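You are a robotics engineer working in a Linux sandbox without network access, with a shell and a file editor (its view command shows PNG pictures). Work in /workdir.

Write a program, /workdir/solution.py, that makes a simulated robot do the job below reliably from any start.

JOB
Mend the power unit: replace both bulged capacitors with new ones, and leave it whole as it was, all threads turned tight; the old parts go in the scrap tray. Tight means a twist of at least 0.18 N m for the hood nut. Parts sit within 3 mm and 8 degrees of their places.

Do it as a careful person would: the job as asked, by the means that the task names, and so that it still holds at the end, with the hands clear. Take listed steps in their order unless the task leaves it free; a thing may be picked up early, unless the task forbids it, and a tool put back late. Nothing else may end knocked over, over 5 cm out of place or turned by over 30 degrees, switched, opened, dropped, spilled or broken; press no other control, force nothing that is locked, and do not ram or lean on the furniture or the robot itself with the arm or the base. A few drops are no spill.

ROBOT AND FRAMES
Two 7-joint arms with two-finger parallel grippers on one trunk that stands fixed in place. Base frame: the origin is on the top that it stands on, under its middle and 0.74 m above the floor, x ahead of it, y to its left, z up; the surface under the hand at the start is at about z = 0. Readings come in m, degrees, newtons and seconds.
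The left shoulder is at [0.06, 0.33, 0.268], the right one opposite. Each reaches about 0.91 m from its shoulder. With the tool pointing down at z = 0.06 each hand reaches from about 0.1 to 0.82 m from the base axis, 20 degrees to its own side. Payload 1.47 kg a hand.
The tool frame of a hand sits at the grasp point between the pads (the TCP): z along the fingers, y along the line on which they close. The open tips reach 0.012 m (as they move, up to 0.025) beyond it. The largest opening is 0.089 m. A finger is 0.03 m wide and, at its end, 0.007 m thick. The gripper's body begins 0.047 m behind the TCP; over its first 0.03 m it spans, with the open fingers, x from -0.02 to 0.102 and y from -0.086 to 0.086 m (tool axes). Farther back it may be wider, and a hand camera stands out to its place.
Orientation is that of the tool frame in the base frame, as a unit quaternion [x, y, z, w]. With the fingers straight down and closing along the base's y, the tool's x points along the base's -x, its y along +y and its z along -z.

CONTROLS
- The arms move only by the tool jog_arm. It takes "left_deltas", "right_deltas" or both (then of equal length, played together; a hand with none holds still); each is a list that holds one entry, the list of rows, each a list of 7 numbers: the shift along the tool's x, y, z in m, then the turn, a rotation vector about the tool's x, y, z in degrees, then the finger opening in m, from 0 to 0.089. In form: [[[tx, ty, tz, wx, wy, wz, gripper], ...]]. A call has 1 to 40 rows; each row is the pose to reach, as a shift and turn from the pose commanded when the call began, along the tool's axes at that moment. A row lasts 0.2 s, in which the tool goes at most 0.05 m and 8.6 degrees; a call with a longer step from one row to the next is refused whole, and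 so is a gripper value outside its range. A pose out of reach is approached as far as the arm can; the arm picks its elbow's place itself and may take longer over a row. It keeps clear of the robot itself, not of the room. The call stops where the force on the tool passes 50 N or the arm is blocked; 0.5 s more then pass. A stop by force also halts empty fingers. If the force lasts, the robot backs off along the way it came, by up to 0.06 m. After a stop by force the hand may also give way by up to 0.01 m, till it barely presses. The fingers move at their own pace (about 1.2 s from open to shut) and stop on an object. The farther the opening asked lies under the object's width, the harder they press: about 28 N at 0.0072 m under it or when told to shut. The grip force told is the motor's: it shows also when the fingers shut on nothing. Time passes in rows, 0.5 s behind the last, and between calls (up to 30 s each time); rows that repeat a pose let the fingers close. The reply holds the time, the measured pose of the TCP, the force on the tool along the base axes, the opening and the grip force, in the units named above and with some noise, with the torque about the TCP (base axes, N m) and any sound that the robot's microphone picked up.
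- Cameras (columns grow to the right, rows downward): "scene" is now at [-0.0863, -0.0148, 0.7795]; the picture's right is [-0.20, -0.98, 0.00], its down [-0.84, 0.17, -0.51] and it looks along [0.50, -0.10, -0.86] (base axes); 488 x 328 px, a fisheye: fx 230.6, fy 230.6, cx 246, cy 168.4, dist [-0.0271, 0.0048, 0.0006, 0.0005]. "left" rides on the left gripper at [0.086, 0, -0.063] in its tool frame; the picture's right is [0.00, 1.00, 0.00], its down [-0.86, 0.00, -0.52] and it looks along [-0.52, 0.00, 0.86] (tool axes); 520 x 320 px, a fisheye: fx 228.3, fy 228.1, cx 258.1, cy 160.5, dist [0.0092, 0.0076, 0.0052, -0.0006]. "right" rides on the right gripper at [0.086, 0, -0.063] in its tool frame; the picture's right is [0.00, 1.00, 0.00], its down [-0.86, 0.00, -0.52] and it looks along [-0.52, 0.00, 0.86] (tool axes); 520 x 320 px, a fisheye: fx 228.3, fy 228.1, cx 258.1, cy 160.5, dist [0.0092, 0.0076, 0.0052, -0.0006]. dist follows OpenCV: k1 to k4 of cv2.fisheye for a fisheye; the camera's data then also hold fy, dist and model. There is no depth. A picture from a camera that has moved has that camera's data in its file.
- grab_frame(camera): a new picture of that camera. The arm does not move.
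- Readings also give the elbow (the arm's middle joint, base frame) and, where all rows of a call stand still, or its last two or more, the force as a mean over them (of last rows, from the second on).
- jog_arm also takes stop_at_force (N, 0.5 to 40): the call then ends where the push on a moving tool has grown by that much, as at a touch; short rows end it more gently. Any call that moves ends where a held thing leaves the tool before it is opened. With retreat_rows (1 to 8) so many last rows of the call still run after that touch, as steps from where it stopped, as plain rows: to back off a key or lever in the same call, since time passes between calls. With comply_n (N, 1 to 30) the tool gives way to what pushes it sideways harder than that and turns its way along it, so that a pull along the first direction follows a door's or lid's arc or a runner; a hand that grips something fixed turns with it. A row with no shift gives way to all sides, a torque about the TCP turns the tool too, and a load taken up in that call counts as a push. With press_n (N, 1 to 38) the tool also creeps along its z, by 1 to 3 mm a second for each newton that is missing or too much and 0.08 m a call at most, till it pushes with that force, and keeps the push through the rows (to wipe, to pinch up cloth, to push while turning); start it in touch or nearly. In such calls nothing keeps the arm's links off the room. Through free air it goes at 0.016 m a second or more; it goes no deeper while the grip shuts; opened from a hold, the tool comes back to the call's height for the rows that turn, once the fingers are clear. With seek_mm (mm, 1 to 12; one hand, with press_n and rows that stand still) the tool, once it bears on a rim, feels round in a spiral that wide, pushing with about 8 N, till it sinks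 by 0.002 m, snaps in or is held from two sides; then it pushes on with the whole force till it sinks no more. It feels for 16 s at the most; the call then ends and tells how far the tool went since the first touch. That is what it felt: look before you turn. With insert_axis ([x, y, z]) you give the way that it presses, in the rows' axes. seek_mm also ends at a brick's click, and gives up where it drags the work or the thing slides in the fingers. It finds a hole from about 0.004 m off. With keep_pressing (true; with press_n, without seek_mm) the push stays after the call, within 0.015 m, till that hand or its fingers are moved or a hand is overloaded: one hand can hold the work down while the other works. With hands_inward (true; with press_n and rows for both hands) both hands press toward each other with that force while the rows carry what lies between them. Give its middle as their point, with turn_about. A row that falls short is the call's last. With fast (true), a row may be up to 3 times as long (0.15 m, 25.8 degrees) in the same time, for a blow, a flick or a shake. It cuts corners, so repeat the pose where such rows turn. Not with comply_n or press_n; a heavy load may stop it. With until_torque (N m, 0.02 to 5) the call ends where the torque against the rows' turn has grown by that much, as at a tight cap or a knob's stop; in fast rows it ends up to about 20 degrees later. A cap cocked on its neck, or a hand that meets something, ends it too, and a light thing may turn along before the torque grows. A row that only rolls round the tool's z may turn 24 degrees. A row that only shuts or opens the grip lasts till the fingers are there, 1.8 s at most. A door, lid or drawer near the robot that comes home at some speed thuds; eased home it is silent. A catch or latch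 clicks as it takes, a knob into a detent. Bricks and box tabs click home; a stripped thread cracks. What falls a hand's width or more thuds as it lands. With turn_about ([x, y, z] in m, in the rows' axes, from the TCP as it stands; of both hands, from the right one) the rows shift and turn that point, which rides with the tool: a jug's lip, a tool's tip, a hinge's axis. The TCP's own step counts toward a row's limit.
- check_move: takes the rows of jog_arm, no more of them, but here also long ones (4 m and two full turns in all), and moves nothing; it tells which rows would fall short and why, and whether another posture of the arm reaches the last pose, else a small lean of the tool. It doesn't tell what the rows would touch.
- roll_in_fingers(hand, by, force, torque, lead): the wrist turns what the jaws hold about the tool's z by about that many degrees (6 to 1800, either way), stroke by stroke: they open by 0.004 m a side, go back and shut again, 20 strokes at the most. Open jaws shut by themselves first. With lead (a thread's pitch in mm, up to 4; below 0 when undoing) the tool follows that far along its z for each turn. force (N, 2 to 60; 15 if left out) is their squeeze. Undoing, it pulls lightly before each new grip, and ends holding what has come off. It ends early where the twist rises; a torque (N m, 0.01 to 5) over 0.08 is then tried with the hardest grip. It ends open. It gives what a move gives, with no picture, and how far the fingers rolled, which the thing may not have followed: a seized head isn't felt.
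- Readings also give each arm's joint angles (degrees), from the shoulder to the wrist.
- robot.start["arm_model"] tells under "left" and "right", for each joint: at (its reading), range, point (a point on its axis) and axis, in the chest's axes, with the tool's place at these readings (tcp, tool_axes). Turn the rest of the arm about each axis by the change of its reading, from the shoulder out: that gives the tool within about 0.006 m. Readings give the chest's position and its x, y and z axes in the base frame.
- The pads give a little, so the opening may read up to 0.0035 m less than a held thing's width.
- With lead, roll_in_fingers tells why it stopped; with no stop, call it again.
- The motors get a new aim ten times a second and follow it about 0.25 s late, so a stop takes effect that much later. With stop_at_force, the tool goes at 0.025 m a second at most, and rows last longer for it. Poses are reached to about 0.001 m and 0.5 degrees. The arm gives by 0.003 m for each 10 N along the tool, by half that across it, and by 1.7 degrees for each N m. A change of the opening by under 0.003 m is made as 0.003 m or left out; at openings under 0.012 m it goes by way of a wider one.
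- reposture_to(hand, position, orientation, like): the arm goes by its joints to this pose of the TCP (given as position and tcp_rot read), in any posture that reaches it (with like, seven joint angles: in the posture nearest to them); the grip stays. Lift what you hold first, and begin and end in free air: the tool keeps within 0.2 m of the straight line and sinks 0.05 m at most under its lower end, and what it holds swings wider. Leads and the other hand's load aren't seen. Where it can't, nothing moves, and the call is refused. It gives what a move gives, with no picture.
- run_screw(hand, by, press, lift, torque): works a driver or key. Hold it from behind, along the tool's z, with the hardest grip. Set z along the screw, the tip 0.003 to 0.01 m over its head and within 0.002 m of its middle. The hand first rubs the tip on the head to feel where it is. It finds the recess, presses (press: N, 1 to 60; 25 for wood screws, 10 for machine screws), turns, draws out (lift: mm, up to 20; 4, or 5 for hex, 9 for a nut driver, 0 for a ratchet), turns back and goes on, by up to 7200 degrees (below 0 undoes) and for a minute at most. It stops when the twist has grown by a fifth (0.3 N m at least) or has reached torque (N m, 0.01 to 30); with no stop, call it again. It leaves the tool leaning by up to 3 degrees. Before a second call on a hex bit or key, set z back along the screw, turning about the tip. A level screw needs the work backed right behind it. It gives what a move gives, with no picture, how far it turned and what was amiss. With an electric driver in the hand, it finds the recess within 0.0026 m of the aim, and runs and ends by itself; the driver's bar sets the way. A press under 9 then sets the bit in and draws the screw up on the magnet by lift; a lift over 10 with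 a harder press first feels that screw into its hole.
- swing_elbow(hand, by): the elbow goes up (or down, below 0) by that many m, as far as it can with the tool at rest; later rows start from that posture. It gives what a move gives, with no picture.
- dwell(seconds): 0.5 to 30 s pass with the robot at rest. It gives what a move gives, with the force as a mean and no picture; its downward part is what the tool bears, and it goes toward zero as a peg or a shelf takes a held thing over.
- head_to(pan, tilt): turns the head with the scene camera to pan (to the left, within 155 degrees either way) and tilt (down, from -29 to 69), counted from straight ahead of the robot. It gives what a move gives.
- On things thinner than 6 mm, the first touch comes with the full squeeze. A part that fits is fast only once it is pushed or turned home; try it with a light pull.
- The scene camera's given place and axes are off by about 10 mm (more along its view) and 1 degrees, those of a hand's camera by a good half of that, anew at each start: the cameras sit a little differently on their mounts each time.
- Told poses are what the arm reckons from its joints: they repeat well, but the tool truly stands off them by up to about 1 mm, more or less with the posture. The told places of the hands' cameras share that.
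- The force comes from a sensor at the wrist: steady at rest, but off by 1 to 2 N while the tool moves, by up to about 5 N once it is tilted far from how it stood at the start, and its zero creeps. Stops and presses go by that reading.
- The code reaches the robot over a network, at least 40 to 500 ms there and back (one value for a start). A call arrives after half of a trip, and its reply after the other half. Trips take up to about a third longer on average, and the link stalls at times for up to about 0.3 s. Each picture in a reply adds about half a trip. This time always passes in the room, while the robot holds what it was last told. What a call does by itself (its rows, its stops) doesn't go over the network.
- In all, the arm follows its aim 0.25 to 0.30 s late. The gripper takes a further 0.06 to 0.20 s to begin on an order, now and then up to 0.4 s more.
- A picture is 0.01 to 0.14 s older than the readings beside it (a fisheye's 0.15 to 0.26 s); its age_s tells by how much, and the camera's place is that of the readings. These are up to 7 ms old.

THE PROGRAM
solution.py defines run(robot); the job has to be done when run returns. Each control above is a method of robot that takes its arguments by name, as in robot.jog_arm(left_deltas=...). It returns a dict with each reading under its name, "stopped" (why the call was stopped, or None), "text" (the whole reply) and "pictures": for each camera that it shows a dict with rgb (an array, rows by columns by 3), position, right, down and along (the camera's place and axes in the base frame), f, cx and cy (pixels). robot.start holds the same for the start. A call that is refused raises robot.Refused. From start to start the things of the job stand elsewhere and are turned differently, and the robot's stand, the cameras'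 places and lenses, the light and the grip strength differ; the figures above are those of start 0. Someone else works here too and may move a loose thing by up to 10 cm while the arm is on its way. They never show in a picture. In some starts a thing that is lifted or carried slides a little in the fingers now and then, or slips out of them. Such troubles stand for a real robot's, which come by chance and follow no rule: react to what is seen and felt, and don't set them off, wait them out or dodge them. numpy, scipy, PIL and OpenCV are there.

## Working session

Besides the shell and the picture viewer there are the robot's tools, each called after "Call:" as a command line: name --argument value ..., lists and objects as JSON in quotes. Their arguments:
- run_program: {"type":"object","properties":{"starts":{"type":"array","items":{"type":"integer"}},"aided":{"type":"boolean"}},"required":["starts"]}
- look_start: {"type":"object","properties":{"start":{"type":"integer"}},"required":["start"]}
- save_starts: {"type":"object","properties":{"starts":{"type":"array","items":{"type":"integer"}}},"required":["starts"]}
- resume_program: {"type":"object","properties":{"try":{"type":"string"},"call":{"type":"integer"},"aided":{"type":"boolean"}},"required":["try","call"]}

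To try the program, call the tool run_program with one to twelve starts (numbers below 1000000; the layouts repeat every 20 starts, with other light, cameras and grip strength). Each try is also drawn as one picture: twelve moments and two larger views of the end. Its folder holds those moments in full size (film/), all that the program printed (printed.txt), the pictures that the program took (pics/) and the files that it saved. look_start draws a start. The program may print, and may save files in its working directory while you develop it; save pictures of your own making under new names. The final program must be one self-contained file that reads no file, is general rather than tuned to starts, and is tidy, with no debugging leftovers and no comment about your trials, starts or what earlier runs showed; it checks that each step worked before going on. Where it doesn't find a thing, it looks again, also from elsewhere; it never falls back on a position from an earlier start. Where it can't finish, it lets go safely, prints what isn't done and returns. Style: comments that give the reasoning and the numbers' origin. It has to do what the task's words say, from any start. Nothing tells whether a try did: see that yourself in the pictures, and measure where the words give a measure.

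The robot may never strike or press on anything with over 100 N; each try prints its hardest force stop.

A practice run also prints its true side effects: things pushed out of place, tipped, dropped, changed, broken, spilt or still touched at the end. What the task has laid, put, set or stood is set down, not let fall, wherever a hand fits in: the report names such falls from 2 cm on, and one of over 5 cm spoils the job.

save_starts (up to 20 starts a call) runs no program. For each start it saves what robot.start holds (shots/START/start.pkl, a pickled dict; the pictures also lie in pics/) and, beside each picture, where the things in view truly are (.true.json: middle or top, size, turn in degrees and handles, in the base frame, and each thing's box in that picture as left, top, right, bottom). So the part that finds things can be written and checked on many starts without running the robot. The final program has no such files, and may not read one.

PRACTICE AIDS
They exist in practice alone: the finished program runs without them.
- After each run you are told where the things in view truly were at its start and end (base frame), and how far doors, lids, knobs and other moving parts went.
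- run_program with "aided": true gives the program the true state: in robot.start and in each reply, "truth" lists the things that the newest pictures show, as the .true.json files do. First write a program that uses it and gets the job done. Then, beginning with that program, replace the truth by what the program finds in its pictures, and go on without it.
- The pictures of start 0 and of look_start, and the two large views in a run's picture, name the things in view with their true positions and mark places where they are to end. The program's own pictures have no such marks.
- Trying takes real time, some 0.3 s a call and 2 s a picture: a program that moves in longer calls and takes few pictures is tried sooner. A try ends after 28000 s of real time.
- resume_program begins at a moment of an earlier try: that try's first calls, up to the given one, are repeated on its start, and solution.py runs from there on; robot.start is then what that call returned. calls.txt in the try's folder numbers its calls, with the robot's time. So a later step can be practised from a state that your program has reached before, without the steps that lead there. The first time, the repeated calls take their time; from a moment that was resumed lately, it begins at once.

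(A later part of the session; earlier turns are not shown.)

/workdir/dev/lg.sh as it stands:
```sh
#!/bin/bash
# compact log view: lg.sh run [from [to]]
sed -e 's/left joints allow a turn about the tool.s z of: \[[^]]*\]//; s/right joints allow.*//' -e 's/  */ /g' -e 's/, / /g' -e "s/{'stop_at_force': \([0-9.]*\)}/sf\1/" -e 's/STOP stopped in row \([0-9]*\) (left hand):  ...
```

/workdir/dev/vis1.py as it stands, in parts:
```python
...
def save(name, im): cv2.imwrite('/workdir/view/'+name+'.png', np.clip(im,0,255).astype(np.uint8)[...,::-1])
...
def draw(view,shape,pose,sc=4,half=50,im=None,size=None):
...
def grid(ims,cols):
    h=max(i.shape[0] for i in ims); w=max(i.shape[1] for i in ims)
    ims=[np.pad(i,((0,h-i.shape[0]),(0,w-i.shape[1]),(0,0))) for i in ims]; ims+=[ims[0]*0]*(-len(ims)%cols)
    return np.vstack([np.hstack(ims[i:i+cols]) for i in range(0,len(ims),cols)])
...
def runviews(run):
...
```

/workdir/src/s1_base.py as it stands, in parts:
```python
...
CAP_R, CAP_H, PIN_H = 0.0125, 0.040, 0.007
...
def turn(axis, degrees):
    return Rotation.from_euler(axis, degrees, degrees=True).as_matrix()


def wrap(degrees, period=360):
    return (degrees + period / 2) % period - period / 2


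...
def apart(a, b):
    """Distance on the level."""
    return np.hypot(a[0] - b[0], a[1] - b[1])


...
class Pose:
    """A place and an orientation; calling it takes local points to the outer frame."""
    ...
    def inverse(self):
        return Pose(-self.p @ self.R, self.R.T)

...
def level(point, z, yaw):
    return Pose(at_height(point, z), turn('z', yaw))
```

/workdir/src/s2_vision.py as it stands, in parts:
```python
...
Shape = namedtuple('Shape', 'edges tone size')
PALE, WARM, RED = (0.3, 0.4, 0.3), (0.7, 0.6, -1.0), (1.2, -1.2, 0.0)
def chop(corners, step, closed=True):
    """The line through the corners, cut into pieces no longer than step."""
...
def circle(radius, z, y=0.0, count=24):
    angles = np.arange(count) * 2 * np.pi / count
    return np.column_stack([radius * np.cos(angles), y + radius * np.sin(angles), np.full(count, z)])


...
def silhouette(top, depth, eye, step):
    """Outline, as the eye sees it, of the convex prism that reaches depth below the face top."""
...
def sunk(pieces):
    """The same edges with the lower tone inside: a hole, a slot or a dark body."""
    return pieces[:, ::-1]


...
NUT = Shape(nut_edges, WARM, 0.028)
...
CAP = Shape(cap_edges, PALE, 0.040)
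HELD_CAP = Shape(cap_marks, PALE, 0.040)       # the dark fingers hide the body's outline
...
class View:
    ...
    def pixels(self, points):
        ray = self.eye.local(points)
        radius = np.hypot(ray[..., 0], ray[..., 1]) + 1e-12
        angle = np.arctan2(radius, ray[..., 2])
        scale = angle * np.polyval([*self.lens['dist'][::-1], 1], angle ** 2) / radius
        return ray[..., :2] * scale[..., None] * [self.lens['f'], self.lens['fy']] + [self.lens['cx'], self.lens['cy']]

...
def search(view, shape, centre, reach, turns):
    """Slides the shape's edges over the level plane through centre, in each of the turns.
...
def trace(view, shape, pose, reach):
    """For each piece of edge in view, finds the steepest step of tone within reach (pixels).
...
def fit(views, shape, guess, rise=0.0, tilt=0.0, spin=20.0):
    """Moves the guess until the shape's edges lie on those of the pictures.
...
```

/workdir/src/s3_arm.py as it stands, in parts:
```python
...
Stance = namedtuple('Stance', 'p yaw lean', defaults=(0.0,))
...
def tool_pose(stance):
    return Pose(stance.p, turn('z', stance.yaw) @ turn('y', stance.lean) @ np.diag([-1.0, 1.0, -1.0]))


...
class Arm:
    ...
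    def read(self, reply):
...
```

Call:
run_program --starts '[41,45,49,52]' --aided true

```text
start 41: the program ran to its end; ended at 670 s after 357 calls; force stops 0; side effects: none; picture: runs/016_start41/film.png
truly, at the start (base frame, m): vented hood middle [0.399, 0.05, 0.062], turned -90.0 degrees; capacitor middle [0.269, -0.13, 0.02], turned -45.0 degrees; capacitor middle [0.319, -0.21, 0.041], turned -90.0 degrees; hood nut middle [0.399, 0.148, 0.083], turned -90.0 degrees; hood nut middle [0.399, -0.048, 0.083], turned -90.0 degrees; scrap top [0.397, -0.24, 0.012], turned -95.0 degrees; scrap tray middle [0.397, -0.24, 0.02], turned -95.0 degrees; power unit leaflet middle [0.635, 0.05, 0.141], turned -90.0 degrees; power unit middle [0.399, 0.05, 0.05], turned -90.0 degrees; power job board middle [0.474, 0.05, 0.012], turned -90.0 degrees; caddy leaflet middle [0.529, -0.6, 0.133], turned -90.0 degrees
truly, at the end (base frame, m): vented hood middle [0.4, 0.049, 0.062], turned -90.0 degrees; hood nut middle [0.345, 0.345, 0.014], turned 79.0 degrees; hood nut middle [0.445, 0.345, 0.015], turned 0.0 degrees; bulged capacitor middle [0.421, -0.213, 0.031], turned -91.0 degrees; bulged capacitor middle [0.417, -0.263, 0.031], turned -94.0 degrees; scrap top [0.398, -0.24, 0.012], turned -95.0 degrees; power unit middle [0.399, 0.049, 0.05], turned -90.0 degrees; pocket torch middle [0.085, -0.635, 0.048], turned -86.0 degrees; power job board middle [0.474, 0.05, 0.012], turned -90.0 degrees; valve carton middle [0.015, -0.635, 0.038], turned -86.0 degrees; screen cloth middle [0.293, -0.736, 0.02], its own corners [[0.177, -0.691, 0.001], [0.224, -0.81, 0.001], [0.358, -0.753, 0.001], [0.304, -0.635, 0.001]], 20% lying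 open; power unit leaflet middle [0.635, 0.05, 0.141], turned -90.0 degrees; caddy leaflet middle [0.529, -0.6, 0.133], turned -90.0 degrees
END Trouble the nut is no longer where it was seen 670.3 ['refit nut: the fingers closed on 0.000 m instead of 0.026 m', 'refit nut: the nut is no longer where it was seen']

start 45: the program ran to its end; ended at 76 s after 12 calls; force stops 0; side effects: none; picture: runs/016_start45/film.png
truly, at the start (base frame, m): vented hood middle [0.349, 0.15, 0.062], turned -90.0 degrees; capacitor middle [0.216, -0.093, 0.02], turned 45.0 degrees; capacitor middle [0.269, -0.11, 0.041], turned -90.0 degrees; hood nut middle [0.349, 0.248, 0.083], turned -90.0 degrees; hood nut middle [0.349, 0.052, 0.083], turned -90.0 degrees; scrap top [0.361, -0.146, 0.012], turned -178.0 degrees; scrap tray middle [0.361, -0.146, 0.02], turned -178.0 degrees; power unit leaflet middle [0.585, 0.15, 0.141], turned -90.0 degrees; power unit middle [0.349, 0.15, 0.05], turned -90.0 degrees; power job board middle [0.424, 0.15, 0.012], turned -90.0 degrees; caddy leaflet middle [0.479, -0.5, 0.133], turned -90.0 degrees
truly, at the end (base frame, m): vented hood middle [0.349, 0.15, 0.062], turned -90.0 degrees; capacitor middle [0.216, -0.093, 0.02], turned 45.0 degrees; capacitor middle [0.269, -0.11, 0.041], turned -90.0 degrees; hood nut middle [0.349, 0.248, 0.083], turned -90.0 degrees; hood nut middle [0.349, 0.052, 0.083], turned -90.0 degrees; scrap top [0.361, -0.146, 0.012], turned -178.0 degrees; power unit middle [0.349, 0.15, 0.05], turned -90.0 degrees; power job board middle [0.424, 0.15, 0.012], turned -90.0 degrees; power unit leaflet middle [0.585, 0.15, 0.141], turned -90.0 degrees; scrap tray middle [0.361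, -0.146, 0.02], turned -178.0 degrees; screen cloth middle [0.243, -0.636, 0.02], its own corners [[0.127, -0.591, 0.001], [0.174, -0.71, 0.001], [0.308, -0.653, 0.001], [0.254, -0.535, 0.001]], 20% lying open; pocket torch middle [0.035, -0.535, 0.048], turned -86.0 degrees; caddy leaflet middle [0.479, -0.5, 0.133], turned -90.0 degrees; valve carton middle [-0.035, -0.535, 0.038], turned -86.0 degrees
END Trouble the hand fell short of its goal 76.1 ['find unit: the hand fell short of its goal', 'find unit: the hand fell short of its goal']

start 49: the program ran to its end; ended at 313 s after 100 calls; force stops 0; side effects: none; picture: runs/016_start49/film.png
truly, at the start (base frame, m): vented hood middle [0.349, 0.1, 0.062], turned -90.0 degrees; capacitor middle [0.179, -0.098, 0.02], turned -95.0 degrees; capacitor middle [0.269, -0.16, 0.041], turned -90.0 degrees; hood nut middle [0.349, 0.198, 0.083], turned -90.0 degrees; hood nut middle [0.349, 0.002, 0.083], turned -90.0 degrees; scrap top [0.374, -0.172, 0.012], turned -23.0 degrees; scrap tray middle [0.374, -0.172, 0.02], turned -23.0 degrees; power unit middle [0.349, 0.1, 0.05], turned -90.0 degrees; power unit leaflet middle [0.585, 0.1, 0.141], turned -90.0 degrees; power job board middle [0.424, 0.1, 0.012], turned -90.0 degrees
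truly, at the end (base frame, m): clamp bar middle [0.345, 0.435, 0.012], turned 0.0 degrees; vented hood middle [0.346, 0.305, 0.043], turned 0.0 degrees; capacitor middle [0.18, -0.098, 0.02], turned -95.0 degrees; capacitor middle [0.35, 0.122, 0.043], turned -90.0 degrees; capacitor middle [0.269, -0.16, 0.041], turned -90.0 degrees; capacitor middle [0.35, 0.034, 0.043], turned -90.0 degrees; bulged capacitor middle [0.35, 0.166, 0.043], turned -90.0 degrees; bulged capacitor middle [0.35, 0.078, 0.043], turned -90.0 degrees; scrap top [0.374, -0.172, 0.012], turned -23.0 degrees; power unit middle [0.35, 0.1, 0.05], turned -90.0 degrees; power job board middle [0.424, 0.1, 0.012], turned -90.0 degrees; power unit leaflet middle [0.585, 0.1, 0.141], turned -90.0 degrees; scrap tray middle [0.374, -0.172, 0.02], turned -23.0 degrees; screen cloth middle [0.243, -0.686, 0.02], its own corners [[0.127, -0.641, 0.001], [0.174, -0.76, 0.001], [0.308, -0.703, 0.001], [0.254, -0.585, 0.001]], 20% lying open; pocket torch middle [0.035, -0.585, 0.048], turned -86.0 degrees; caddy leaflet middle [0.479, -0.55, 0.133], turned -90.0 degrees
END Trouble it is not clear which capacitors are bulged 311.6 ['tell: it is not clear which capacitors are bulged', 'tell: it is not clear which capacitors are bulged']

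start 52: the program ran to its end; ended at 76 s after 11 calls; force stops 0; side effects: none; picture: runs/016_start52/film.png
truly, at the start (base frame, m): vented hood middle [0.349, 0.15, 0.062], turned -90.0 degrees; capacitor middle [0.211, 0.068, 0.02], turned -158.0 degrees; capacitor middle [0.269, -0.11, 0.041], turned -90.0 degrees; hood nut middle [0.349, 0.248, 0.083], turned -90.0 degrees; hood nut middle [0.349, 0.052, 0.083], turned -90.0 degrees; scrap top [0.384, -0.085, 0.012], turned -90.0 degrees; scrap tray middle [0.384, -0.085, 0.02], turned -90.0 degrees; power unit leaflet middle [0.585, 0.15, 0.141], turned -90.0 degrees; power unit middle [0.349, 0.15, 0.05], turned -90.0 degrees; power job board middle [0.424, 0.15, 0.012], turned -90.0 degrees
truly, at the end (base frame, m): vented hood middle [0.349, 0.15, 0.062], turned -90.0 degrees; capacitor middle [0.211, 0.068, 0.02], turned -158.0 degrees; capacitor middle [0.269, -0.11, 0.041], turned -90.0 degrees; hood nut middle [0.349, 0.248, 0.083], turned -90.0 degrees; hood nut middle [0.349, 0.052, 0.083], turned -90.0 degrees; scrap top [0.384, -0.085, 0.012], turned -90.0 degrees; power unit middle [0.349, 0.15, 0.05], turned -90.0 degrees; power job board middle [0.424, 0.15, 0.012], turned -90.0 degrees; power unit leaflet middle [0.585, 0.15, 0.141], turned -90.0 degrees; scrap tray middle [0.384, -0.085, 0.02], turned -90.0 degrees; screen cloth middle [0.243, -0.636, 0.02], its own corners [[0.127, -0.591, 0.001], [0.174, -0.71, 0.001], [0.308, -0.653, 0.001], [0.255, -0.535, 0.001]], 20% lying open; pocket torch middle [0.035, -0.535, 0.048], turned -86.0 degrees; caddy leaflet middle [0.479, -0.5, 0.133], turned -90.0 degrees; valve carton middle [-0.035, -0.535,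 0.038], turned -86.0 degrees
END Trouble the hand fell short of its goal 76.0 ['find unit: the hand fell short of its goal', 'find unit: the hand fell short of its goal']
```

```bash
cd /workdir; head -1 runs/016_start41/log.txt; dev/lg.sh 016_start41 85 | grep '^[*=a-zE]\|TOUCH\|press\|heard\|STOP' | cut -c1-200
```

```text
* /workdir/runs/016_start41
 [86] t=253.8 l12 sf3.5 p=[394.6 385. 34.5] yaw=-179.9 F=[-0.2 -0.1 -0.5] Tz=0.01 w=0.016 TOUCH r8
* laid clamp bar -0.0002173
== 6 tell the bulged capacitors 256.6
* sight 0.81 [ 0.2 -0.26 0. ] 0.01048
* stains {-0.066: (0 0.14) -0.022: (0.60 0) 0.022: (0 0) 0.066: (0.61 0.03125)}
* locate tray 0.49 [ 398.12 -225.68 31.51] -4.56
* locate tray 0.99 [ 396.73 -241.08 31.14] 175.39
== 7 scrap the bulged capacitors 277.0
* unit 0.60 [-0.43 0.11 0. ] -0.007327
* old 0.48 [ 0.83 -2.46 -0. ] -6.95
* gripped [-0.2 -0.21 0.4 ] [-1.1 0.2 0.2]
 [109] t=288.7 l7 sf25 p=[399.5 114.4 88.1] yaw=90.0 F=[-0.1 0.0 -0.4] Tz=0.01 w=0.0248 heard: pop
* locate tray 0.94 [ 396.77 -241.49 31.58] -4.61
 [115] t=298.6 l12 sf3.5 p=[ 399.2 -217. 61.3] yaw=90.0 F=[-0.1 -0.2 0.5] Tz=-0.01 w=0.0248 TOUCH r12
* scrap 0.0003235
== 8 scrap the bulged capacitors 301.3
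* unit 0.80 [-0.32 0.25 0. ] 0.01719
* old 0.48 [ 1.2 -2.39 -0. ] -9.18
* gripped [-0.08 -0.11 -0.2 ] [-1.2 -0.1 0.6]
 [123] t=311.0 l7 sf25 p=[399.7 25.6 88.5] yaw=90.0 F=[-0.2 -0.1 -0.2] Tz=0.0 w=0.0248 heard: pop
* locate tray 0.94 [ 397.18 -241.26 31.44] -4.77
 [129] t=320.6 l12 sf3.5 p=[ 395.4 -266.9 60.7] yaw=90.0 F=[0.1 -0.2 0.7] Tz=0.0 w=0.0248 TOUCH r12
* scrap 0.0004588
== 9 fit the new capacitors 323.5
* sight 0.82 [-0.23 0.15 0. ] 0.03657
* locate tray 0.99 [ 397.21 -241.26 31.69] -4.70
* locate holder 0.83 [ 319.04 -177.2 25.03] -0.0977
* guesses ((0.95 123 [ 319. -212. 45.]) (0.81 100 [ 266. -133. 19.]))
* cap 0.86 [ 319.8 -212.65 44.38] [-0.03 0.05 1. ] -22.69 (0 0)
* held 0.62 0.91 [-0.46 -0.75 21.7 ] -172.87 was [ 0.02 0. 21.7 ] 179.84 loose [-3.75 -0.78 24.7 ] [-1.13 0.42]
* held 0.75 0.94 [-0.26 -0.79 21.7 ] -172.83 was [ 0.02 0. 21.7 ] 179.84 loose [-6.11 -0.62 25.32] [1.79 0.12]
* unit 0.54 [-0.04 0.48 0. ] 0.03216
 [155] t=365.4 l4 sf3 p=[398.7 113.9 75.7] yaw=82.8 F=[0.1 -0.2 -0.2] Tz=0.01 w=0.0248 TOUCH r3
* touch [ 0.3 -0.3 8. ] [ 0.1 -0.2 -0.2]
 [156] t=367.8 l8 {'press_n': 20} p=[399.5 113.2 73.4] yaw=82.9 F=[-5.5 2.5 19.7] Tz=0.08 w=0.0248 
* pushed [ 1.1 -1. 5.7] [-5.5 2.5 19.7]
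* held 0.77 0.93 [-0.23 -1.1 21.7 ] -172.91 was [-0.26 -0.79 21.7 ] -172.83 loose [-6.36 -0.66 25.06] [ 2.92 -0.58]
* unit 0.40 [0.02 0.52 0. ] 0.06215
 [164] t=376.5 l4 sf3 p=[399.5 113.5 75.4] yaw=82.8 F=[1.1 -0.2 0.6] Tz=0.01 w=0.0248 TOUCH r4
* touch [ 1.39 -0.77 7.7 ] [ 1.1 -0.2 0.6]
 [165] t=378.9 l8 {'press_n': 20} p=[399.2 113.1 67.4] yaw=82.9 F=[-4.0 2.4 15.9] Tz=0.09 w=0.0248 heard: snap
* pushed [ 1.09 -1.17 -0.3 ] [-4. 2.4 15.9]
* new 0.60 [ 0.99 0.39 -1.99] -90.98
== 10 fit the new capacitors 382.7
* sight 0.80 [ 0.14 -0.05 0. ] -0.04852
* locate tray 0.99 [ 397.04 -241.21 31.54] -4.68
* locate holder 0.98 [ 319.27 -176.98 25.12] -0.0672
* guesses ((0.84 106 [ 266. -133. 19.]))
* free 0.80 [ 266.58 -133.63 18.37] [0.71 0.7 0.05]
* pins (0.11 1.23)
* cap 0.80 [ 266.61 -134.1 20.5 ] [-0.71 -0.7 0. ] -45.21 (0 0)
* pregrasp 0.71 [ 0.42 -0.52 -0. ]
* lifted 0.97 [-5.87 -0.89 21.61] [ 0.94 0.01 -0.34] was [-5.63 0. 21.36] [ 0.94 0. -0.35]
 [195] t=430.2 l9 sf3.5 p=[ 303.6 -202.9 57.2] yaw=-210.0 lean=69.6 F=[-0.1 2.6 0.5] Tz=-0.28 w=0.0245 TOUCH r9
* stood 150 -0.0005868 [-0.1 2.6 0.5]
* locate tray 0.99 [ 397.02 -241.23 31.32] -4.69
* locate holder 0.84 [ 318.72 -176.96 25.22] -0.12
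* guesses ((0.94 121 [ 320. -213. 46.]))
* cap 0.89 [ 320.08 -212.81 44.07] [-0.01 0. 1. ] -24.92 (0 0)
 [219] t=475.9 l9 sf3.5 p=[ 318.6 -212.5 66.4] yaw=-259.6 F=[0.3 0.0 0.4] Tz=0.01 w=0.0248 TOUCH r9
* stood -259.43 -0.001022 [0.3 0. 0.4]
* locate tray 0.99 [ 397.07 -241.48 31.49] -4.69
* locate holder 0.84 [ 318.97 -176.78 24.69] -0.13
* guesses ()
* guesses ((0.59 40 [ 320. -213. 24.]) (0.64 26 [ 340. -204. 22.]))
* cap 0.87 [ 319.64 -214.45 43.96] [-0.02 0.02 1. ] -90.65 (0 0)
* held 0.68 0.93 [-1.2 -0.81 21.9 ] 177.70 was [-0.35 0. 21.9 ] -179.95 loose [-3.84 -1.05 24.32] [-0.8 0.45]
* held 0.76 0.93 [-1.15 -0.93 21.9 ] 177.23 was [-0.35 0. 21.9 ] -179.95 loose [-6.7 -0.88 24.95] [ 2.91 -0.11]
* unit 0.79 [-0.25 0.28 -0. ] 0.0008554
 [244] t=516.7 l4 sf3 p=[398.9 24.8 75.9] yaw=-267.2 lean=-0.3 F=[0.5 0.0 0.2] Tz=0.0 w=0.0248 TOUCH r4
* touch [ 0.5 -0.32 8. ] [0.5 0. 0.2]
 [245] t=519.1 l8 {'press_n': 20} p=[399.7 23. 72.5] yaw=-267.4 F=[-4.8 4.0 18.7] Tz=-0.1 w=0.0248 
* pushed [ 1.3 -2.12 4.6 ] [-4.8 4. 18.7]
* held 0.76 0.94 [-0.69 -0.94 21.9 ] 175.59 was [-1.15 -0.93 21.9 ] 177.23 loose [-6.05 -0.93 24.05] [ 4.81 -0.02]
* unit 0.78 [-0.01 0.27 0. ] -0.01042
 [252] t=526.9 l4 sf3 p=[399. 24.7 75.3] yaw=-265.7 F=[0.1 -0.7 0.4] Tz=0.01 w=0.0248 TOUCH r4
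* touch [ 0.6 -0.85 7.4 ] [ 0.1 -0.7 0.4]
 [253] t=529.2 l8 {'press_n': 20} p=[399.4 23.4 72.9] yaw=-266.0 F=[-5.1 3.2 19.7] Tz=-0.09 w=0.0248 
* pushed [ 1. -2.15 5. ] [-5.1 3.2 19.7]
* held 0.70 0.94 [-0.58 -0.86 21.9 ] 174.98 was [-0.69 -0.94 21.9 ] 175.59 loose [-5.91 -0.96 23.57] [5.77 0.05]
* unit 0.78 [-0.04 0.26 0. ] -0.003401
 [261] t=538.2 l4 sf3 p=[400.4 25.8 74.3] yaw=-265.1 F=[0.0 0.0 0.4] Tz=0.01 w=0.0248 TOUCH r4
* touch [0.73 0.15 6.4 ] [0. 0. 0.4]
 [262] t=540.5 l8 {'press_n': 20} p=[400.8 25.3 74.2] yaw=-265.1 F=[-6.2 6.7 20.8] Tz=0.0 w=0.0248 
* pushed [ 1.13 -0.35 6.3 ] [-6.2 6.7 20.8]
* held 0.64 0.90 [-0.59 -0.89 21.9 ] 174.77 was [-0.58 -0.86 21.9 ] 174.98 loose [-7.41 -0.85 24.41] [ 6.66 -0.22]
* unit 0.78 [-0.13 0.09 0. ] -0.01483
 [270] t=549.6 l4 sf3 p=[398.9 26.4 74.2] yaw=-264.5 F=[0.1 -0.1 0.3] Tz=0.02 w=0.0248 TOUCH r4
* touch [-0.14 -0.28 6.3 ] [ 0.1 -0.1 0.3]
 [271] t=551.9 l8 {'press_n': 20} p=[399.6 23.7 72.2] yaw=-265.1 F=[-5.3 2.7 21.0] Tz=-0.09 w=0.0248 
* pushed [ 0.56 -2.98 4.3 ] [-5.3 2.7 21. ]
* held 0.75 0.96 [-1.5 -0.93 21.91] 173.63 was [-0.59 -0.89 21.9 ] 174.77 loose [-3.15 -1.34 22.09] [2.88 0.84]
* unit 0.78 [-0.07 0.09 -0. ] 0.0118
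 [279] t=560.9 l4 sf3 p=[398.2 26. 73.5] yaw=-263.8 lean=-0.3 F=[0.5 0.3 0.4] Tz=0.02 w=0.0248 TOUCH r4
* touch [0.28 0.25 5.59] [0.5 0.3 0.4]
 [280] t=563.3 l8 {'press_n': 20} p=[399.2 23.8 70.1] yaw=-264.2 F=[-2.8 2.5 16.8] Tz=-0.13 w=0.0248 
* pushed [ 1.28 -1.95 2.19] [-2.8 2.5 16.8]
* held 0.77 0.94 [-2.09 -0.84 21.91] 173.12 was [-1.5 -0.93 21.91] 173.63 loose [-6.22 -0.96 23.06] [4.92 0.11]
* unit 0.78 [-0.05 0.1 0. ] -0.01468
 [288] t=572.6 l4 sf3 p=[397. 24.1 73.1] yaw=-263.1 F=[0.3 0.0 0.8] Tz=0.01 w=0.0248 TOUCH r4
* touch [-0.49 -0.04 5.19] [0.3 0. 0.8]
 [289] t=574.9 l8 {'press_n': 20} p=[399.7 23.3 66.4] yaw=-263.2 lean=0.3 F=[-3.4 5.4 20.2] Tz=-0.05 w=0.0248 heard: snap
* pushed [ 2.21 -0.84 -1.51] [-3.4 5.4 20.2]
* new 0.41 [-0.51 4.31 -6.59] -90.68
== 11 put the clamp bar back 579.0
* sight 0.80 [-0.14 -0.13 0. ] 0.03854
* locate clamp bar 0.99 [394.6 385.34 13.95] 90.01
* pick clamp bar 0.99 [394.43 384.17 15.89] 90.01
* held 0.85 0.85 [-0.39 -0.99 19.11] -90.17 was [-0.07 0. 19.11] -90.33 loose [-0.32 -0.99 19.71] [ 0.39 -2.6 ]
* unit 0.67 [0.06 0.22 0. ] 0.03627
 [311] t=607.4 l6 sf3.5 p=[398.8 48.1 94.3] yaw=-269.8 F=[0.2 0.5 0.1] Tz=0.01 w=0.016 TOUCH r6
* studs [0.61 0.31 0.19] [0.2 0.5 0.1]
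* locate clamp bar 0.97 [399.75 47.78 75.23] 0.02864
* back clamp bar [ 0.57 -0.39 75.23] 0.07789
== 12 put the hood back 611.0
* sight 0.79 [0.23 0.38 0. ] -0.003469
* locate hood 0.94 [394.53 252.31 59.02] 90.00
* pick hood 0.91 [394.63 252.63 58.58] 89.89
* held 0.72 0.72 [-0.95 -0.82 27.82] -89.96 was [ 0.08 0. 27.82] -89.99 loose [-1.1 -0.79 28.13] [0.21 0.16]
 [332] t=640.0 l6 sf3.5 p=[399. 47.7 105. ] yaw=89.8 F=[0.4 0.5 -2.1] Tz=0.02 w=0.016 TOUCH r6
* studs [0.41 0.09 0.18] [ 0.4 0.5 -2.1]
* locate hood 0.89 [399.79 47.23 76.89] -0.19
* back hood [ 0.39 -1.33 76.89] -0.14
== 13 put the nuts on 643.6
* sight 0.96 [-0.2 0.03 0. ] -0.04146
* locate nut 0.98 [345.85 341.71 29.2 ] 95.54
* pick nut 0.68 [345.92 340.82 32.29] 95.44
refit nut: the fingers closed on 0.000 m instead of 0.026 m
* sight 0.93 [0.33 0.39 0. ] 0.05342
* sight 0.93 [-0.14 -0.26 -0. ] -0.007138
* locate nut 0.97 [345.86 339.49 35.86] 106.07
refit nut: the nut is no longer where it was seen
END Trouble the nut is no longer where it was seen 670.3
```

```bash
cd /workdir; Q=1 dev/lg.sh 016_start45 1 | head -12;  dev/lg.sh 016_start49 85 | grep '^\*'
```

```text
 [1] t=5.0 r21 p=[ 199.2 -600.1 360.3] yaw=-90.2 F=[0.1 0.3 -0.1] Tz=0.0 w=0.0888 q=[ -17 -41 -30 125 -19 92 -130] 
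== 1 find the unit 5.0
 [2] t=15.0 l20 p=[399.9 215.4 267.7] yaw=-166.6 F=[0.0 0.2 -0.4] Tz=0.02 w=0.0888 q=[-13 -26 27 133 12 71 21] 
 [3] t=19.0 l17 p=[359.8 99.4 259.8] yaw=59.7 F=[0.0 0.2 -0.2] Tz=0.01 w=0.0888 q=[ 17 -20 18 130 6 69 -88] 
 [5] t=35.8 l40 p=[386. 134.2 189.1] yaw=10.8 F=[-0.2 0.1 -0.3] Tz=0.01 w=0.0888 q=[-58 -65 68 133 58 88 175] left hand out of reach approached as far as the arm can: row 38 (row 38: the arm would meet the robot's body; short by 0.001 m and 4.0 degrees) 
 [6] t=36.7 l8 p=[385.8 134. 189.4] yaw=10.6 F=[-0.3 -0.1 -0.2] Tz=0.0 w=0.0888 q=[-58 -65 68 133 58 88 175] left hand out of reach approached as far as the arm can: row 1 (row 1: the arm would meet the robot's body; short by 0.002 m and 8.0 degrees) 
find unit: the hand fell short of its goal
 [7] t=37.7 l2 p=[385.8 134.1 189.4] yaw=10.6 F=[-0.2 0.0 -0.3] Tz=0.01 w=0.0888 q=[-58 -65 68 133 58 88 175] 
 [8] t=57.7 l38 p=[359.1 100. 259.7] yaw=59.9 F=[-0.1 -0.1 -0.3] Tz=0.01 w=0.0888 q=[ 0 -23 33 130 13 70 -94] 
 [10] t=74.3 l40 p=[385. 134.1 190.3] yaw=10.4 F=[-0.2 0.0 -0.1] Tz=0.02 w=0.0888 q=[-58 -65 68 133 57 88 175] left hand out of reach approached as far as the arm can: row 38 (row 38: the arm would meet the robot's body; short by 0.001 m and 4.0 degrees) 
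 [11] t=75.1 l8 p=[384.9 134.1 190.3] yaw=10.4 F=[-0.1 0.0 -0.3] Tz=0.02 w=0.0888 q=[-57 -65 68 133 57 88 175] left hand out of reach approached as far as the arm can: row 1 (row 1: the arm would meet the robot's body; short by 0.002 m and 8.0 degrees) 
find unit: the hand fell short of its goal
* sight 0.79 [0.74 0.18 0. ] 0.0139
* stains {-0.066: (0 0.89) -0.022: (0.67 0) 0.022: (0 0) 0.066: (0.67 0.11)}
* sight 0.80 [-0.01 0.08 -0. ] 0.01117
* sight 0.80 [ 0.07 -0.04 -0. ] -0.02017
* stains {-0.066: (0 0.85) -0.022: (0.66 0) 0.022: (0 0) 0.066: (0.68 0.09231)}
```

```bash
cd /workdir; dev/lg.sh 016_start41 134 154 | cut -c1-120 | grep -v 'sf\|l2 '; dev/lg.sh 016_start41 200 240 | cut -c1-90| grep -v 'sf\|l2 \|^\*'; cat > dev/t2.py <<'E'
exec(open('/workdir/dev/vis1.py').read())
V=runviews('016_start41'); print([n for n in V if 134<n<260])
E
python3 dev/t2.py
```

```text
 [134] t=328.6 l7 p=[ 396.8 -222.3 134.9] yaw=90.0 F=[0.0 -0.2 0.0] Tz=-0.01 w=0.0357 
* locate tray 0.99 [ 397.21 -241.26 31.69] -4.70
 [136] t=330.8 l4 p=[ 318.6 -128.7 135.3] yaw=90.0 F=[0.2 -0.1 -0.1] Tz=0.01 w=0.0357 
* locate holder 0.83 [ 319.04 -177.2 25.03] -0.0977
* guesses ((0.95 123 [ 319. -212. 45.]) (0.81 100 [ 266. -133. 19.]))
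 [138] t=337.3 l13 p=[ 264.6 -211.8 124.9] yaw=-180.1 F=[-0.1 -0.3 0.0] Tz=0.0 w=0.0357 
 [140] t=341.2 l14 p=[ 318.9 -157.7 125.2] yaw=89.8 F=[-0.1 -0.2 0.2] Tz=0.01 w=0.0357 
* cap 0.86 [ 319.8 -212.65 44.38] [-0.03 0.05 1. ] -22.69 (0 0)
 [142] t=348.8 l12 p=[ 320.2 -212.6 106.5] yaw=-202.7 F=[0.2 0.1 0.2] Tz=0.0 w=0.0357 
 [144] t=351.2 l6 p=[ 319.2 -213. 106.9] yaw=87.6 F=[0.1 0.1 0.1] Tz=0.01 w=0.0357 
 [149] t=357.6 l1 p=[ 319.2 -211.9 65.7] yaw=86.7 F=[-0.2 -0.3 0.4] Tz=0.0 w=0.0248 
* held 0.62 0.91 [-0.46 -0.75 21.7 ] -172.87 was [ 0.02 0. 21.7 ] 179.84 loose [-3.75 -0.78 24.7 ] [-1.13 0.42]
 [151] t=361.1 l12 p=[399.2 115.4 127.6] yaw=-269.8 F=[0.0 0.2 -0.3] Tz=0.01 w=0.0248 
 [152] t=362.5 l3 p=[399.4 114.8 78.3] yaw=-269.8 F=[0.4 -0.2 -0.1] Tz=0.01 w=0.0248 
* held 0.75 0.94 [-0.26 -0.79 21.7 ] -172.83 was [ 0.02 0. 21.7 ] 179.84 loose [-6.11 -0.62 25.32] [1.79 0.12]
* unit 0.54 [-0.04 0.48 0. ] 0.03216
 [201] t=440.3 l4 p=[ 319. -129. 134.3] yaw=-269.8 F=[0.2 0.0 -0.2] Tz=-0.01 w=0.0357 
 [203] t=446.6 l13 p=[ 264.4 -213.1 124.4] yaw=-180.2 F=[0.3 0.2 -0.1] Tz=0.01 w=0.0357 
 [205] t=450.4 l14 p=[ 319.9 -158.3 124.8] yaw=89.8 F=[0.0 0.1 -0.1] Tz=0.02 w=0.0357 
 [207] t=457.8 l11 p=[ 319.9 -213.3 106.2] yaw=-204.8 F=[0.1 -0.1 0.0] Tz=0.01 w=0.0357 
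 [209] t=461.2 l11 p=[ 319.2 -213. 105.2] yaw=-25.2 F=[-0.1 -0.1 -0.1] Tz=0.03 w=0.0357 
 [211] t=463.2 l3 p=[ 319.1 -213.1 95.3] yaw=-34.9 F=[0.0 0.2 -0.3] Tz=0.01 w=0.0357 
 [214] t=467.6 l1 p=[ 319.8 -212.3 66.2] yaw=-34.8 F=[0.5 0.2 0.1] Tz=-0.01 w=0.0248 
 [215] t=469.1 l4 p=[ 320.2 -212.7 135.3] yaw=-34.8 F=[0.2 0.2 -0.4] Tz=0.01 w=0.0248 
 [216] check every row is in reach
 [217] t=472.1 l10 p=[ 319.1 -212. 81.8] yaw=-259.6 F=[0.4 -0.1 -0.1] Tz=0.0 w=0.0248 
 [220] t=477.3 l1 p=[ 318.5 -212.5 66.3] yaw=-259.6 F=[0.1 0.3 -0.1] Tz=0.01 w=0.0357 
 [221] t=478.6 l3 p=[ 319. -212.2 136.2] yaw=-259.6 F=[0.1 0.0 0.0] Tz=0.01 w=0.0357 
 [223] t=481.1 l3 p=[ 397. -221.6 134.8] yaw=89.8 F=[0.2 0.1 0.0] Tz=0.02 w=0.0357 
 [225] t=483.2 l4 p=[ 318.3 -129. 135.1] yaw=89.8 F=[-0.1 0.0 0.2] Tz=0.0 w=0.0357 
 [227] t=487.7 l4 p=[ 318.3 -234.3 159.9] yaw=89.8 F=[-0.1 0.2 -0.1] Tz=0.01 w=0.0357 
 [229] t=493.7 l13 p=[ 269.2 -213.3 125.3] yaw=-179.9 F=[0.3 0.1 0.1] Tz=0.01 w=0.0357 
 [231] t=497.5 l14 p=[ 319.7 -163.6 125. ] yaw=90.0 F=[-0.3 0.0 0.2] Tz=0.02 w=0.0357 
 [233] t=503.0 l5 p=[ 319.9 -214.9 105.9] yaw=89.6 F=[0.1 0.1 -0.2] Tz=-0.01 w=0.0357 
 [238] t=509.2 l1 p=[ 319.2 -214.4 65.9] yaw=-266.8 F=[-0.1 0.3 0.2] Tz=0.02 w=0.0248 
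 [240] t=512.3 l10 p=[398.9 25.9 127.5] yaw=-269.8 lean=-0.3 F=[0.3 0.3 -0.3] Tz=0.01 w=0.
[135, 137, 139, 141, 143, 145, 150, 153, 161, 169, 172, 175, 177, 179, 181, 185, 190, 200, 202, 204, 206, 208, 210, 224, 226, 228, 230, 232, 234, 239, 242, 250, 258]
```

```bash
cd /workdir; cat > dev/t2.py <<'E'
exec(open('/workdir/dev/vis1.py').read())
V=runviews('016_start41'); ims=[]
for n in (141,145,150,153,224,234,239,242):
    v=V[n]
    if n in (150,153,239,242): g=v.tool@Pose([0,-0.0008,0.0218],(tool_pose(Stance(np.zeros(3),0)).inverse()@level([0,0],0,180)).R); sh=HELD_CAP
    else: g=level([0.3195,-0.2127-(n>220)*0.001],0.044,-90); sh=CAP
    m=fit([v],sh,g); print(n,round(m.quality,2),m.pose.p*1000,round(m.pose.yaw,1),round(wrap(m.pose.yaw-v.tool.yaw),1),[(t['centre'],t['yaw']) for t in v.truth if t['name']=='capacitor' and t['centre'][2]>0.03 and apart(t['centre'],m.pose.p)<0.01])
    ims.append(draw(v,sh,m.pose,half=46,size=330))
save('a',grid(ims,4))
E
python3 dev/t2.py
```

```text
141 0.86 [ 319.07 -211.54   44.  ] -87.8 2.4 [([0.319, -0.21, 0.041], -90.0)]
145 0.87 [ 319.11 -211.92   44.  ] -91.6 0.7 [([0.319, -0.21, 0.041], -90.0)]
150 0.64 [ 319.34 -212.3    44.29] -86.2 7.1 [([0.32, -0.21, 0.041], -90.0)]
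153 0.75 [399.57 114.25  56.85] -82.7 7.1 [([0.399, 0.117, 0.053], -86.0)]
224 0.67 [ 319.06 -214.29   44.  ] -87.8 2.4 [([0.319, -0.213, 0.041], -86.0)]
234 0.82 [ 318.94 -214.1    44.  ] -88.0 2.3 [([0.319, -0.213, 0.041], -86.0)]
239 0.67 [ 319.58 -214.37   44.19] -89.4 -2.7 [([0.32, -0.213, 0.041], -86.0)]
242 0.76 [399.71  25.91  57.4 ] -92.8 -2.9 [([0.399, 0.028, 0.054], -89.0)]
```

View /workdir/view/a.png

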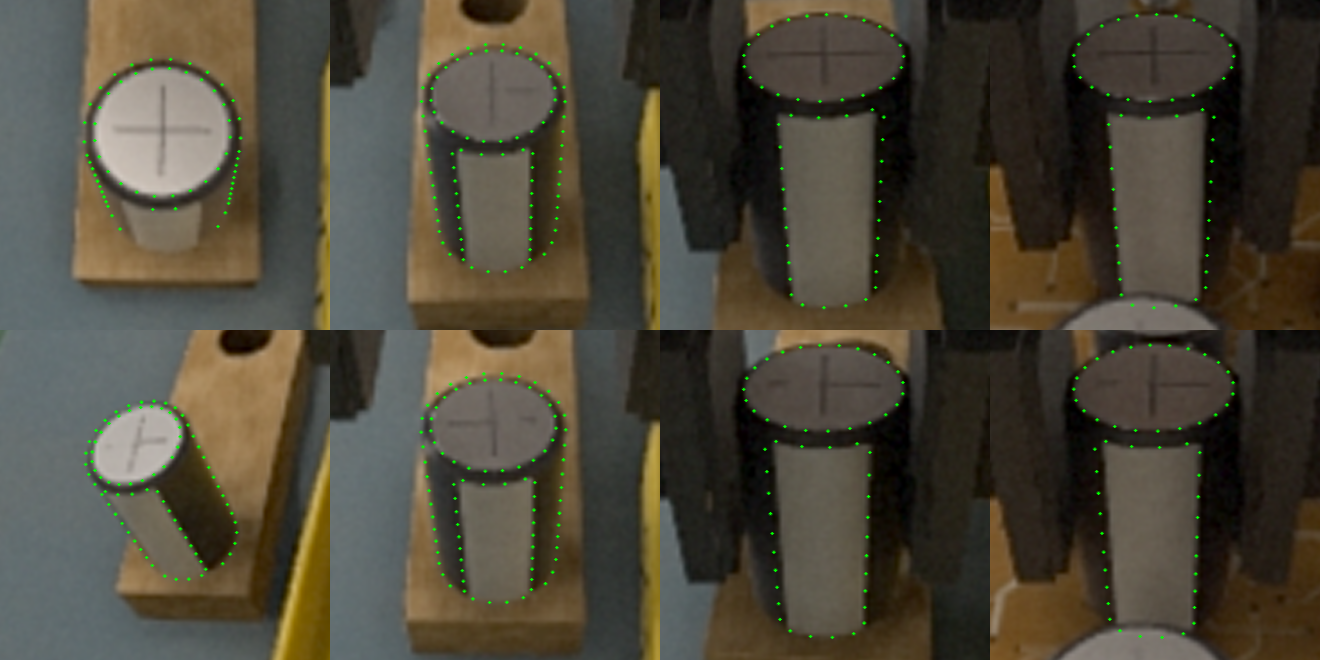

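```bash
cd /workdir; cat > dev/t2.py <<'E'
exec(open('/workdir/dev/vis1.py').read())
V=runviews('016_start41'); V2=runviews('012_start42')
up=(tool_pose(Stance(np.zeros(3),0)).inverse()@level([0,0],0,180)).R
def marks(x):
    st,top,bot,rd=x
    def e(eye):
        angles=np.radians(np.linspace(-st,st,5)); arc=np.column_stack([CAP_R*np.cos(angles),CAP_R*np.sin(angles),np.zeros(5)])
        corners=np.vstack([arc+[0,0,-bot/1000],arc[::-1]+[0,0,top/1000]])
        return np.vstack([chop(corners,0.004),chop(circle(rd/1000,CAP_H/2),0.004)])
    return Shape(e,PALE,0.04)
for st in (26,27,28,29,30):
  for top,bot,rd in ((18.8,18.8,10.65),):
    out=[]
    for v,z,a in [(V[150],.0217,0),(V[153],.0217,0),(V[239],.0219,0),(V[242],.0219,0),(V2[62],.0226,10)]:
        m=fit([v],marks((st,top,bot,rd)),v.tool@Pose([0,0,z],up@turn('z',a))); out.append((round(m.quality,2),round(wrap(m.pose.yaw-v.tool.yaw),1)))
    print(st,top,bot,rd,[(float(a),float(b)) for a,b in out])
v=V[150]
for v,z in [(V[150],.0217),(V[239],.0219)]:
    sh=marks((28,18.8,18.8,10.65)); m=fit([v],sh,v.tool@Pose([0,0,z],up)); t=trace(v,sh,m.pose,2.5)
    d=t[3]-(v.pixels(m.pose(t[0]))*t[1]).sum(1); print(np.round(d,1))
# nuts
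nv=[n for n in V if n>335]; print(nv)
for R,h in ((0.013,0.0102),(0.0135,0.0102),(0.0135,0.008),(0.013,0.013),(0.014,0.0102)):
    def ne(eye): return np.vstack([silhouette(circle(R,0),h,eye,0.004),sunk(chop(circle(0.0026,0,count=8),0.004))])
    sh=Shape(ne,WARM,0.028); vs=[V[n] for n in nv if V[n].tool.p[1]>0.3]
    m=fit(vs,sh,search(vs[0],sh,np.array([0.345,0.343,0.021]),0.01,[np.eye(3)])[0].pose,rise=0.01); print(R,h,m.quality,m.pose.p*1000,[round(fit([w],sh,m.pose,rise=0.01).pose.p[2]*1000,1) for w in vs])
save('a',grid([draw(w,NUT,fit([w],NUT,level(m.pose.p,0.021,0)).pose,half=30,size=300) for w in vs],4))
E
python3 dev/t2.py
```

```text
26 18.8 18.8 10.65 [(0.64, 1.3), (0.79, 1.4), (0.73, -2.4), (0.8, -2.9), (0.66, 13.5)]
27 18.8 18.8 10.65 [(0.68, 4.1), (0.82, 4.1), (0.76, 0.6), (0.84, 0.3), (0.73, 6.6)]
28 18.8 18.8 10.65 [(0.68, 4.2), (0.83, 4.1), (0.77, 0.5), (0.83, -0.0), (0.75, 8.2)]
29 18.8 18.8 10.65 [(0.68, 4.1), (0.82, 4.3), (0.76, 0.4), (0.82, 0.0), (0.75, 8.9)]
30 18.8 18.8 10.65 [(0.68, 4.3), (0.82, 4.5), (0.76, 0.2), (0.82, -0.1), (0.75, 9.5)]
[ 0.7  0.7  0.7  0.5 -0.4 -0.4 -0.2 -0.4 -0.2 -0.5 -0.5 -0.2 -0.1 -0.2  0.1  0.   0.2  0.2 -0.6 -0.4 -0.5 -0.2 -0.5 -0.4 -0.2 -0.4 -0.1  0.1  0.   0.1  0.1  0.   0.2  0.2  0.2  0.9  1.4  1.4  1.6
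  1.5  1.7  1.9  1.7  1.6  1.   0.7  0.5  0.2  0.1  0.   0.2 -0.1]
[ 0.5  0.6  0.6  0.6 -0.1 -0.1 -0.1 -0.2 -0.4 -0.5 -0.4 -0.2 -0.5 -0.5  0.2  0.1  0.2  0.1 -0.2 -0.2 -0.4 -0.2 -0.6 -0.4 -0.4 -0.5 -0.2 -0.2  0.2  0.   0.   0.1 -0.1  0.1  0.4  1.1  0.5  0.2  0.4
  1.2  1.4  1.5  1.5  1.6 -2.5  0.5  0.4  0.2  0.1  0.1  0.1  0.4]
[336, 338, 340, 342, 350, 352, 354, 356]
0.013 0.0102 0.9662007821947755 [345.46 343.42  22.02] [np.float64(28.9), np.float64(25.4), np.float64(28.7), np.float64(25.8)]
0.0135 0.0102 0.9726787955561953 [345.48 343.87  21.17] [np.float64(22.9), np.float64(21.5), np.float64(22.6), np.float64(21.7)]
0.0135 0.008 0.9716971754834948 [345.51 343.61  21.26] [np.float64(23.9), np.float64(25.0), np.float64(23.5), np.float64(25.3)]
0.013 0.013 0.9543521537105449 [345.23 344.02  21.86] [np.float64(27.9), np.float64(19.8), np.float64(27.2), np.float64(20.6)]
0.014 0.0102 0.9713601585844094 [345.51 343.92  21.01] [np.float64(18.9), np.float64(17.9), np.float64(19.8), np.float64(18.5)]
```

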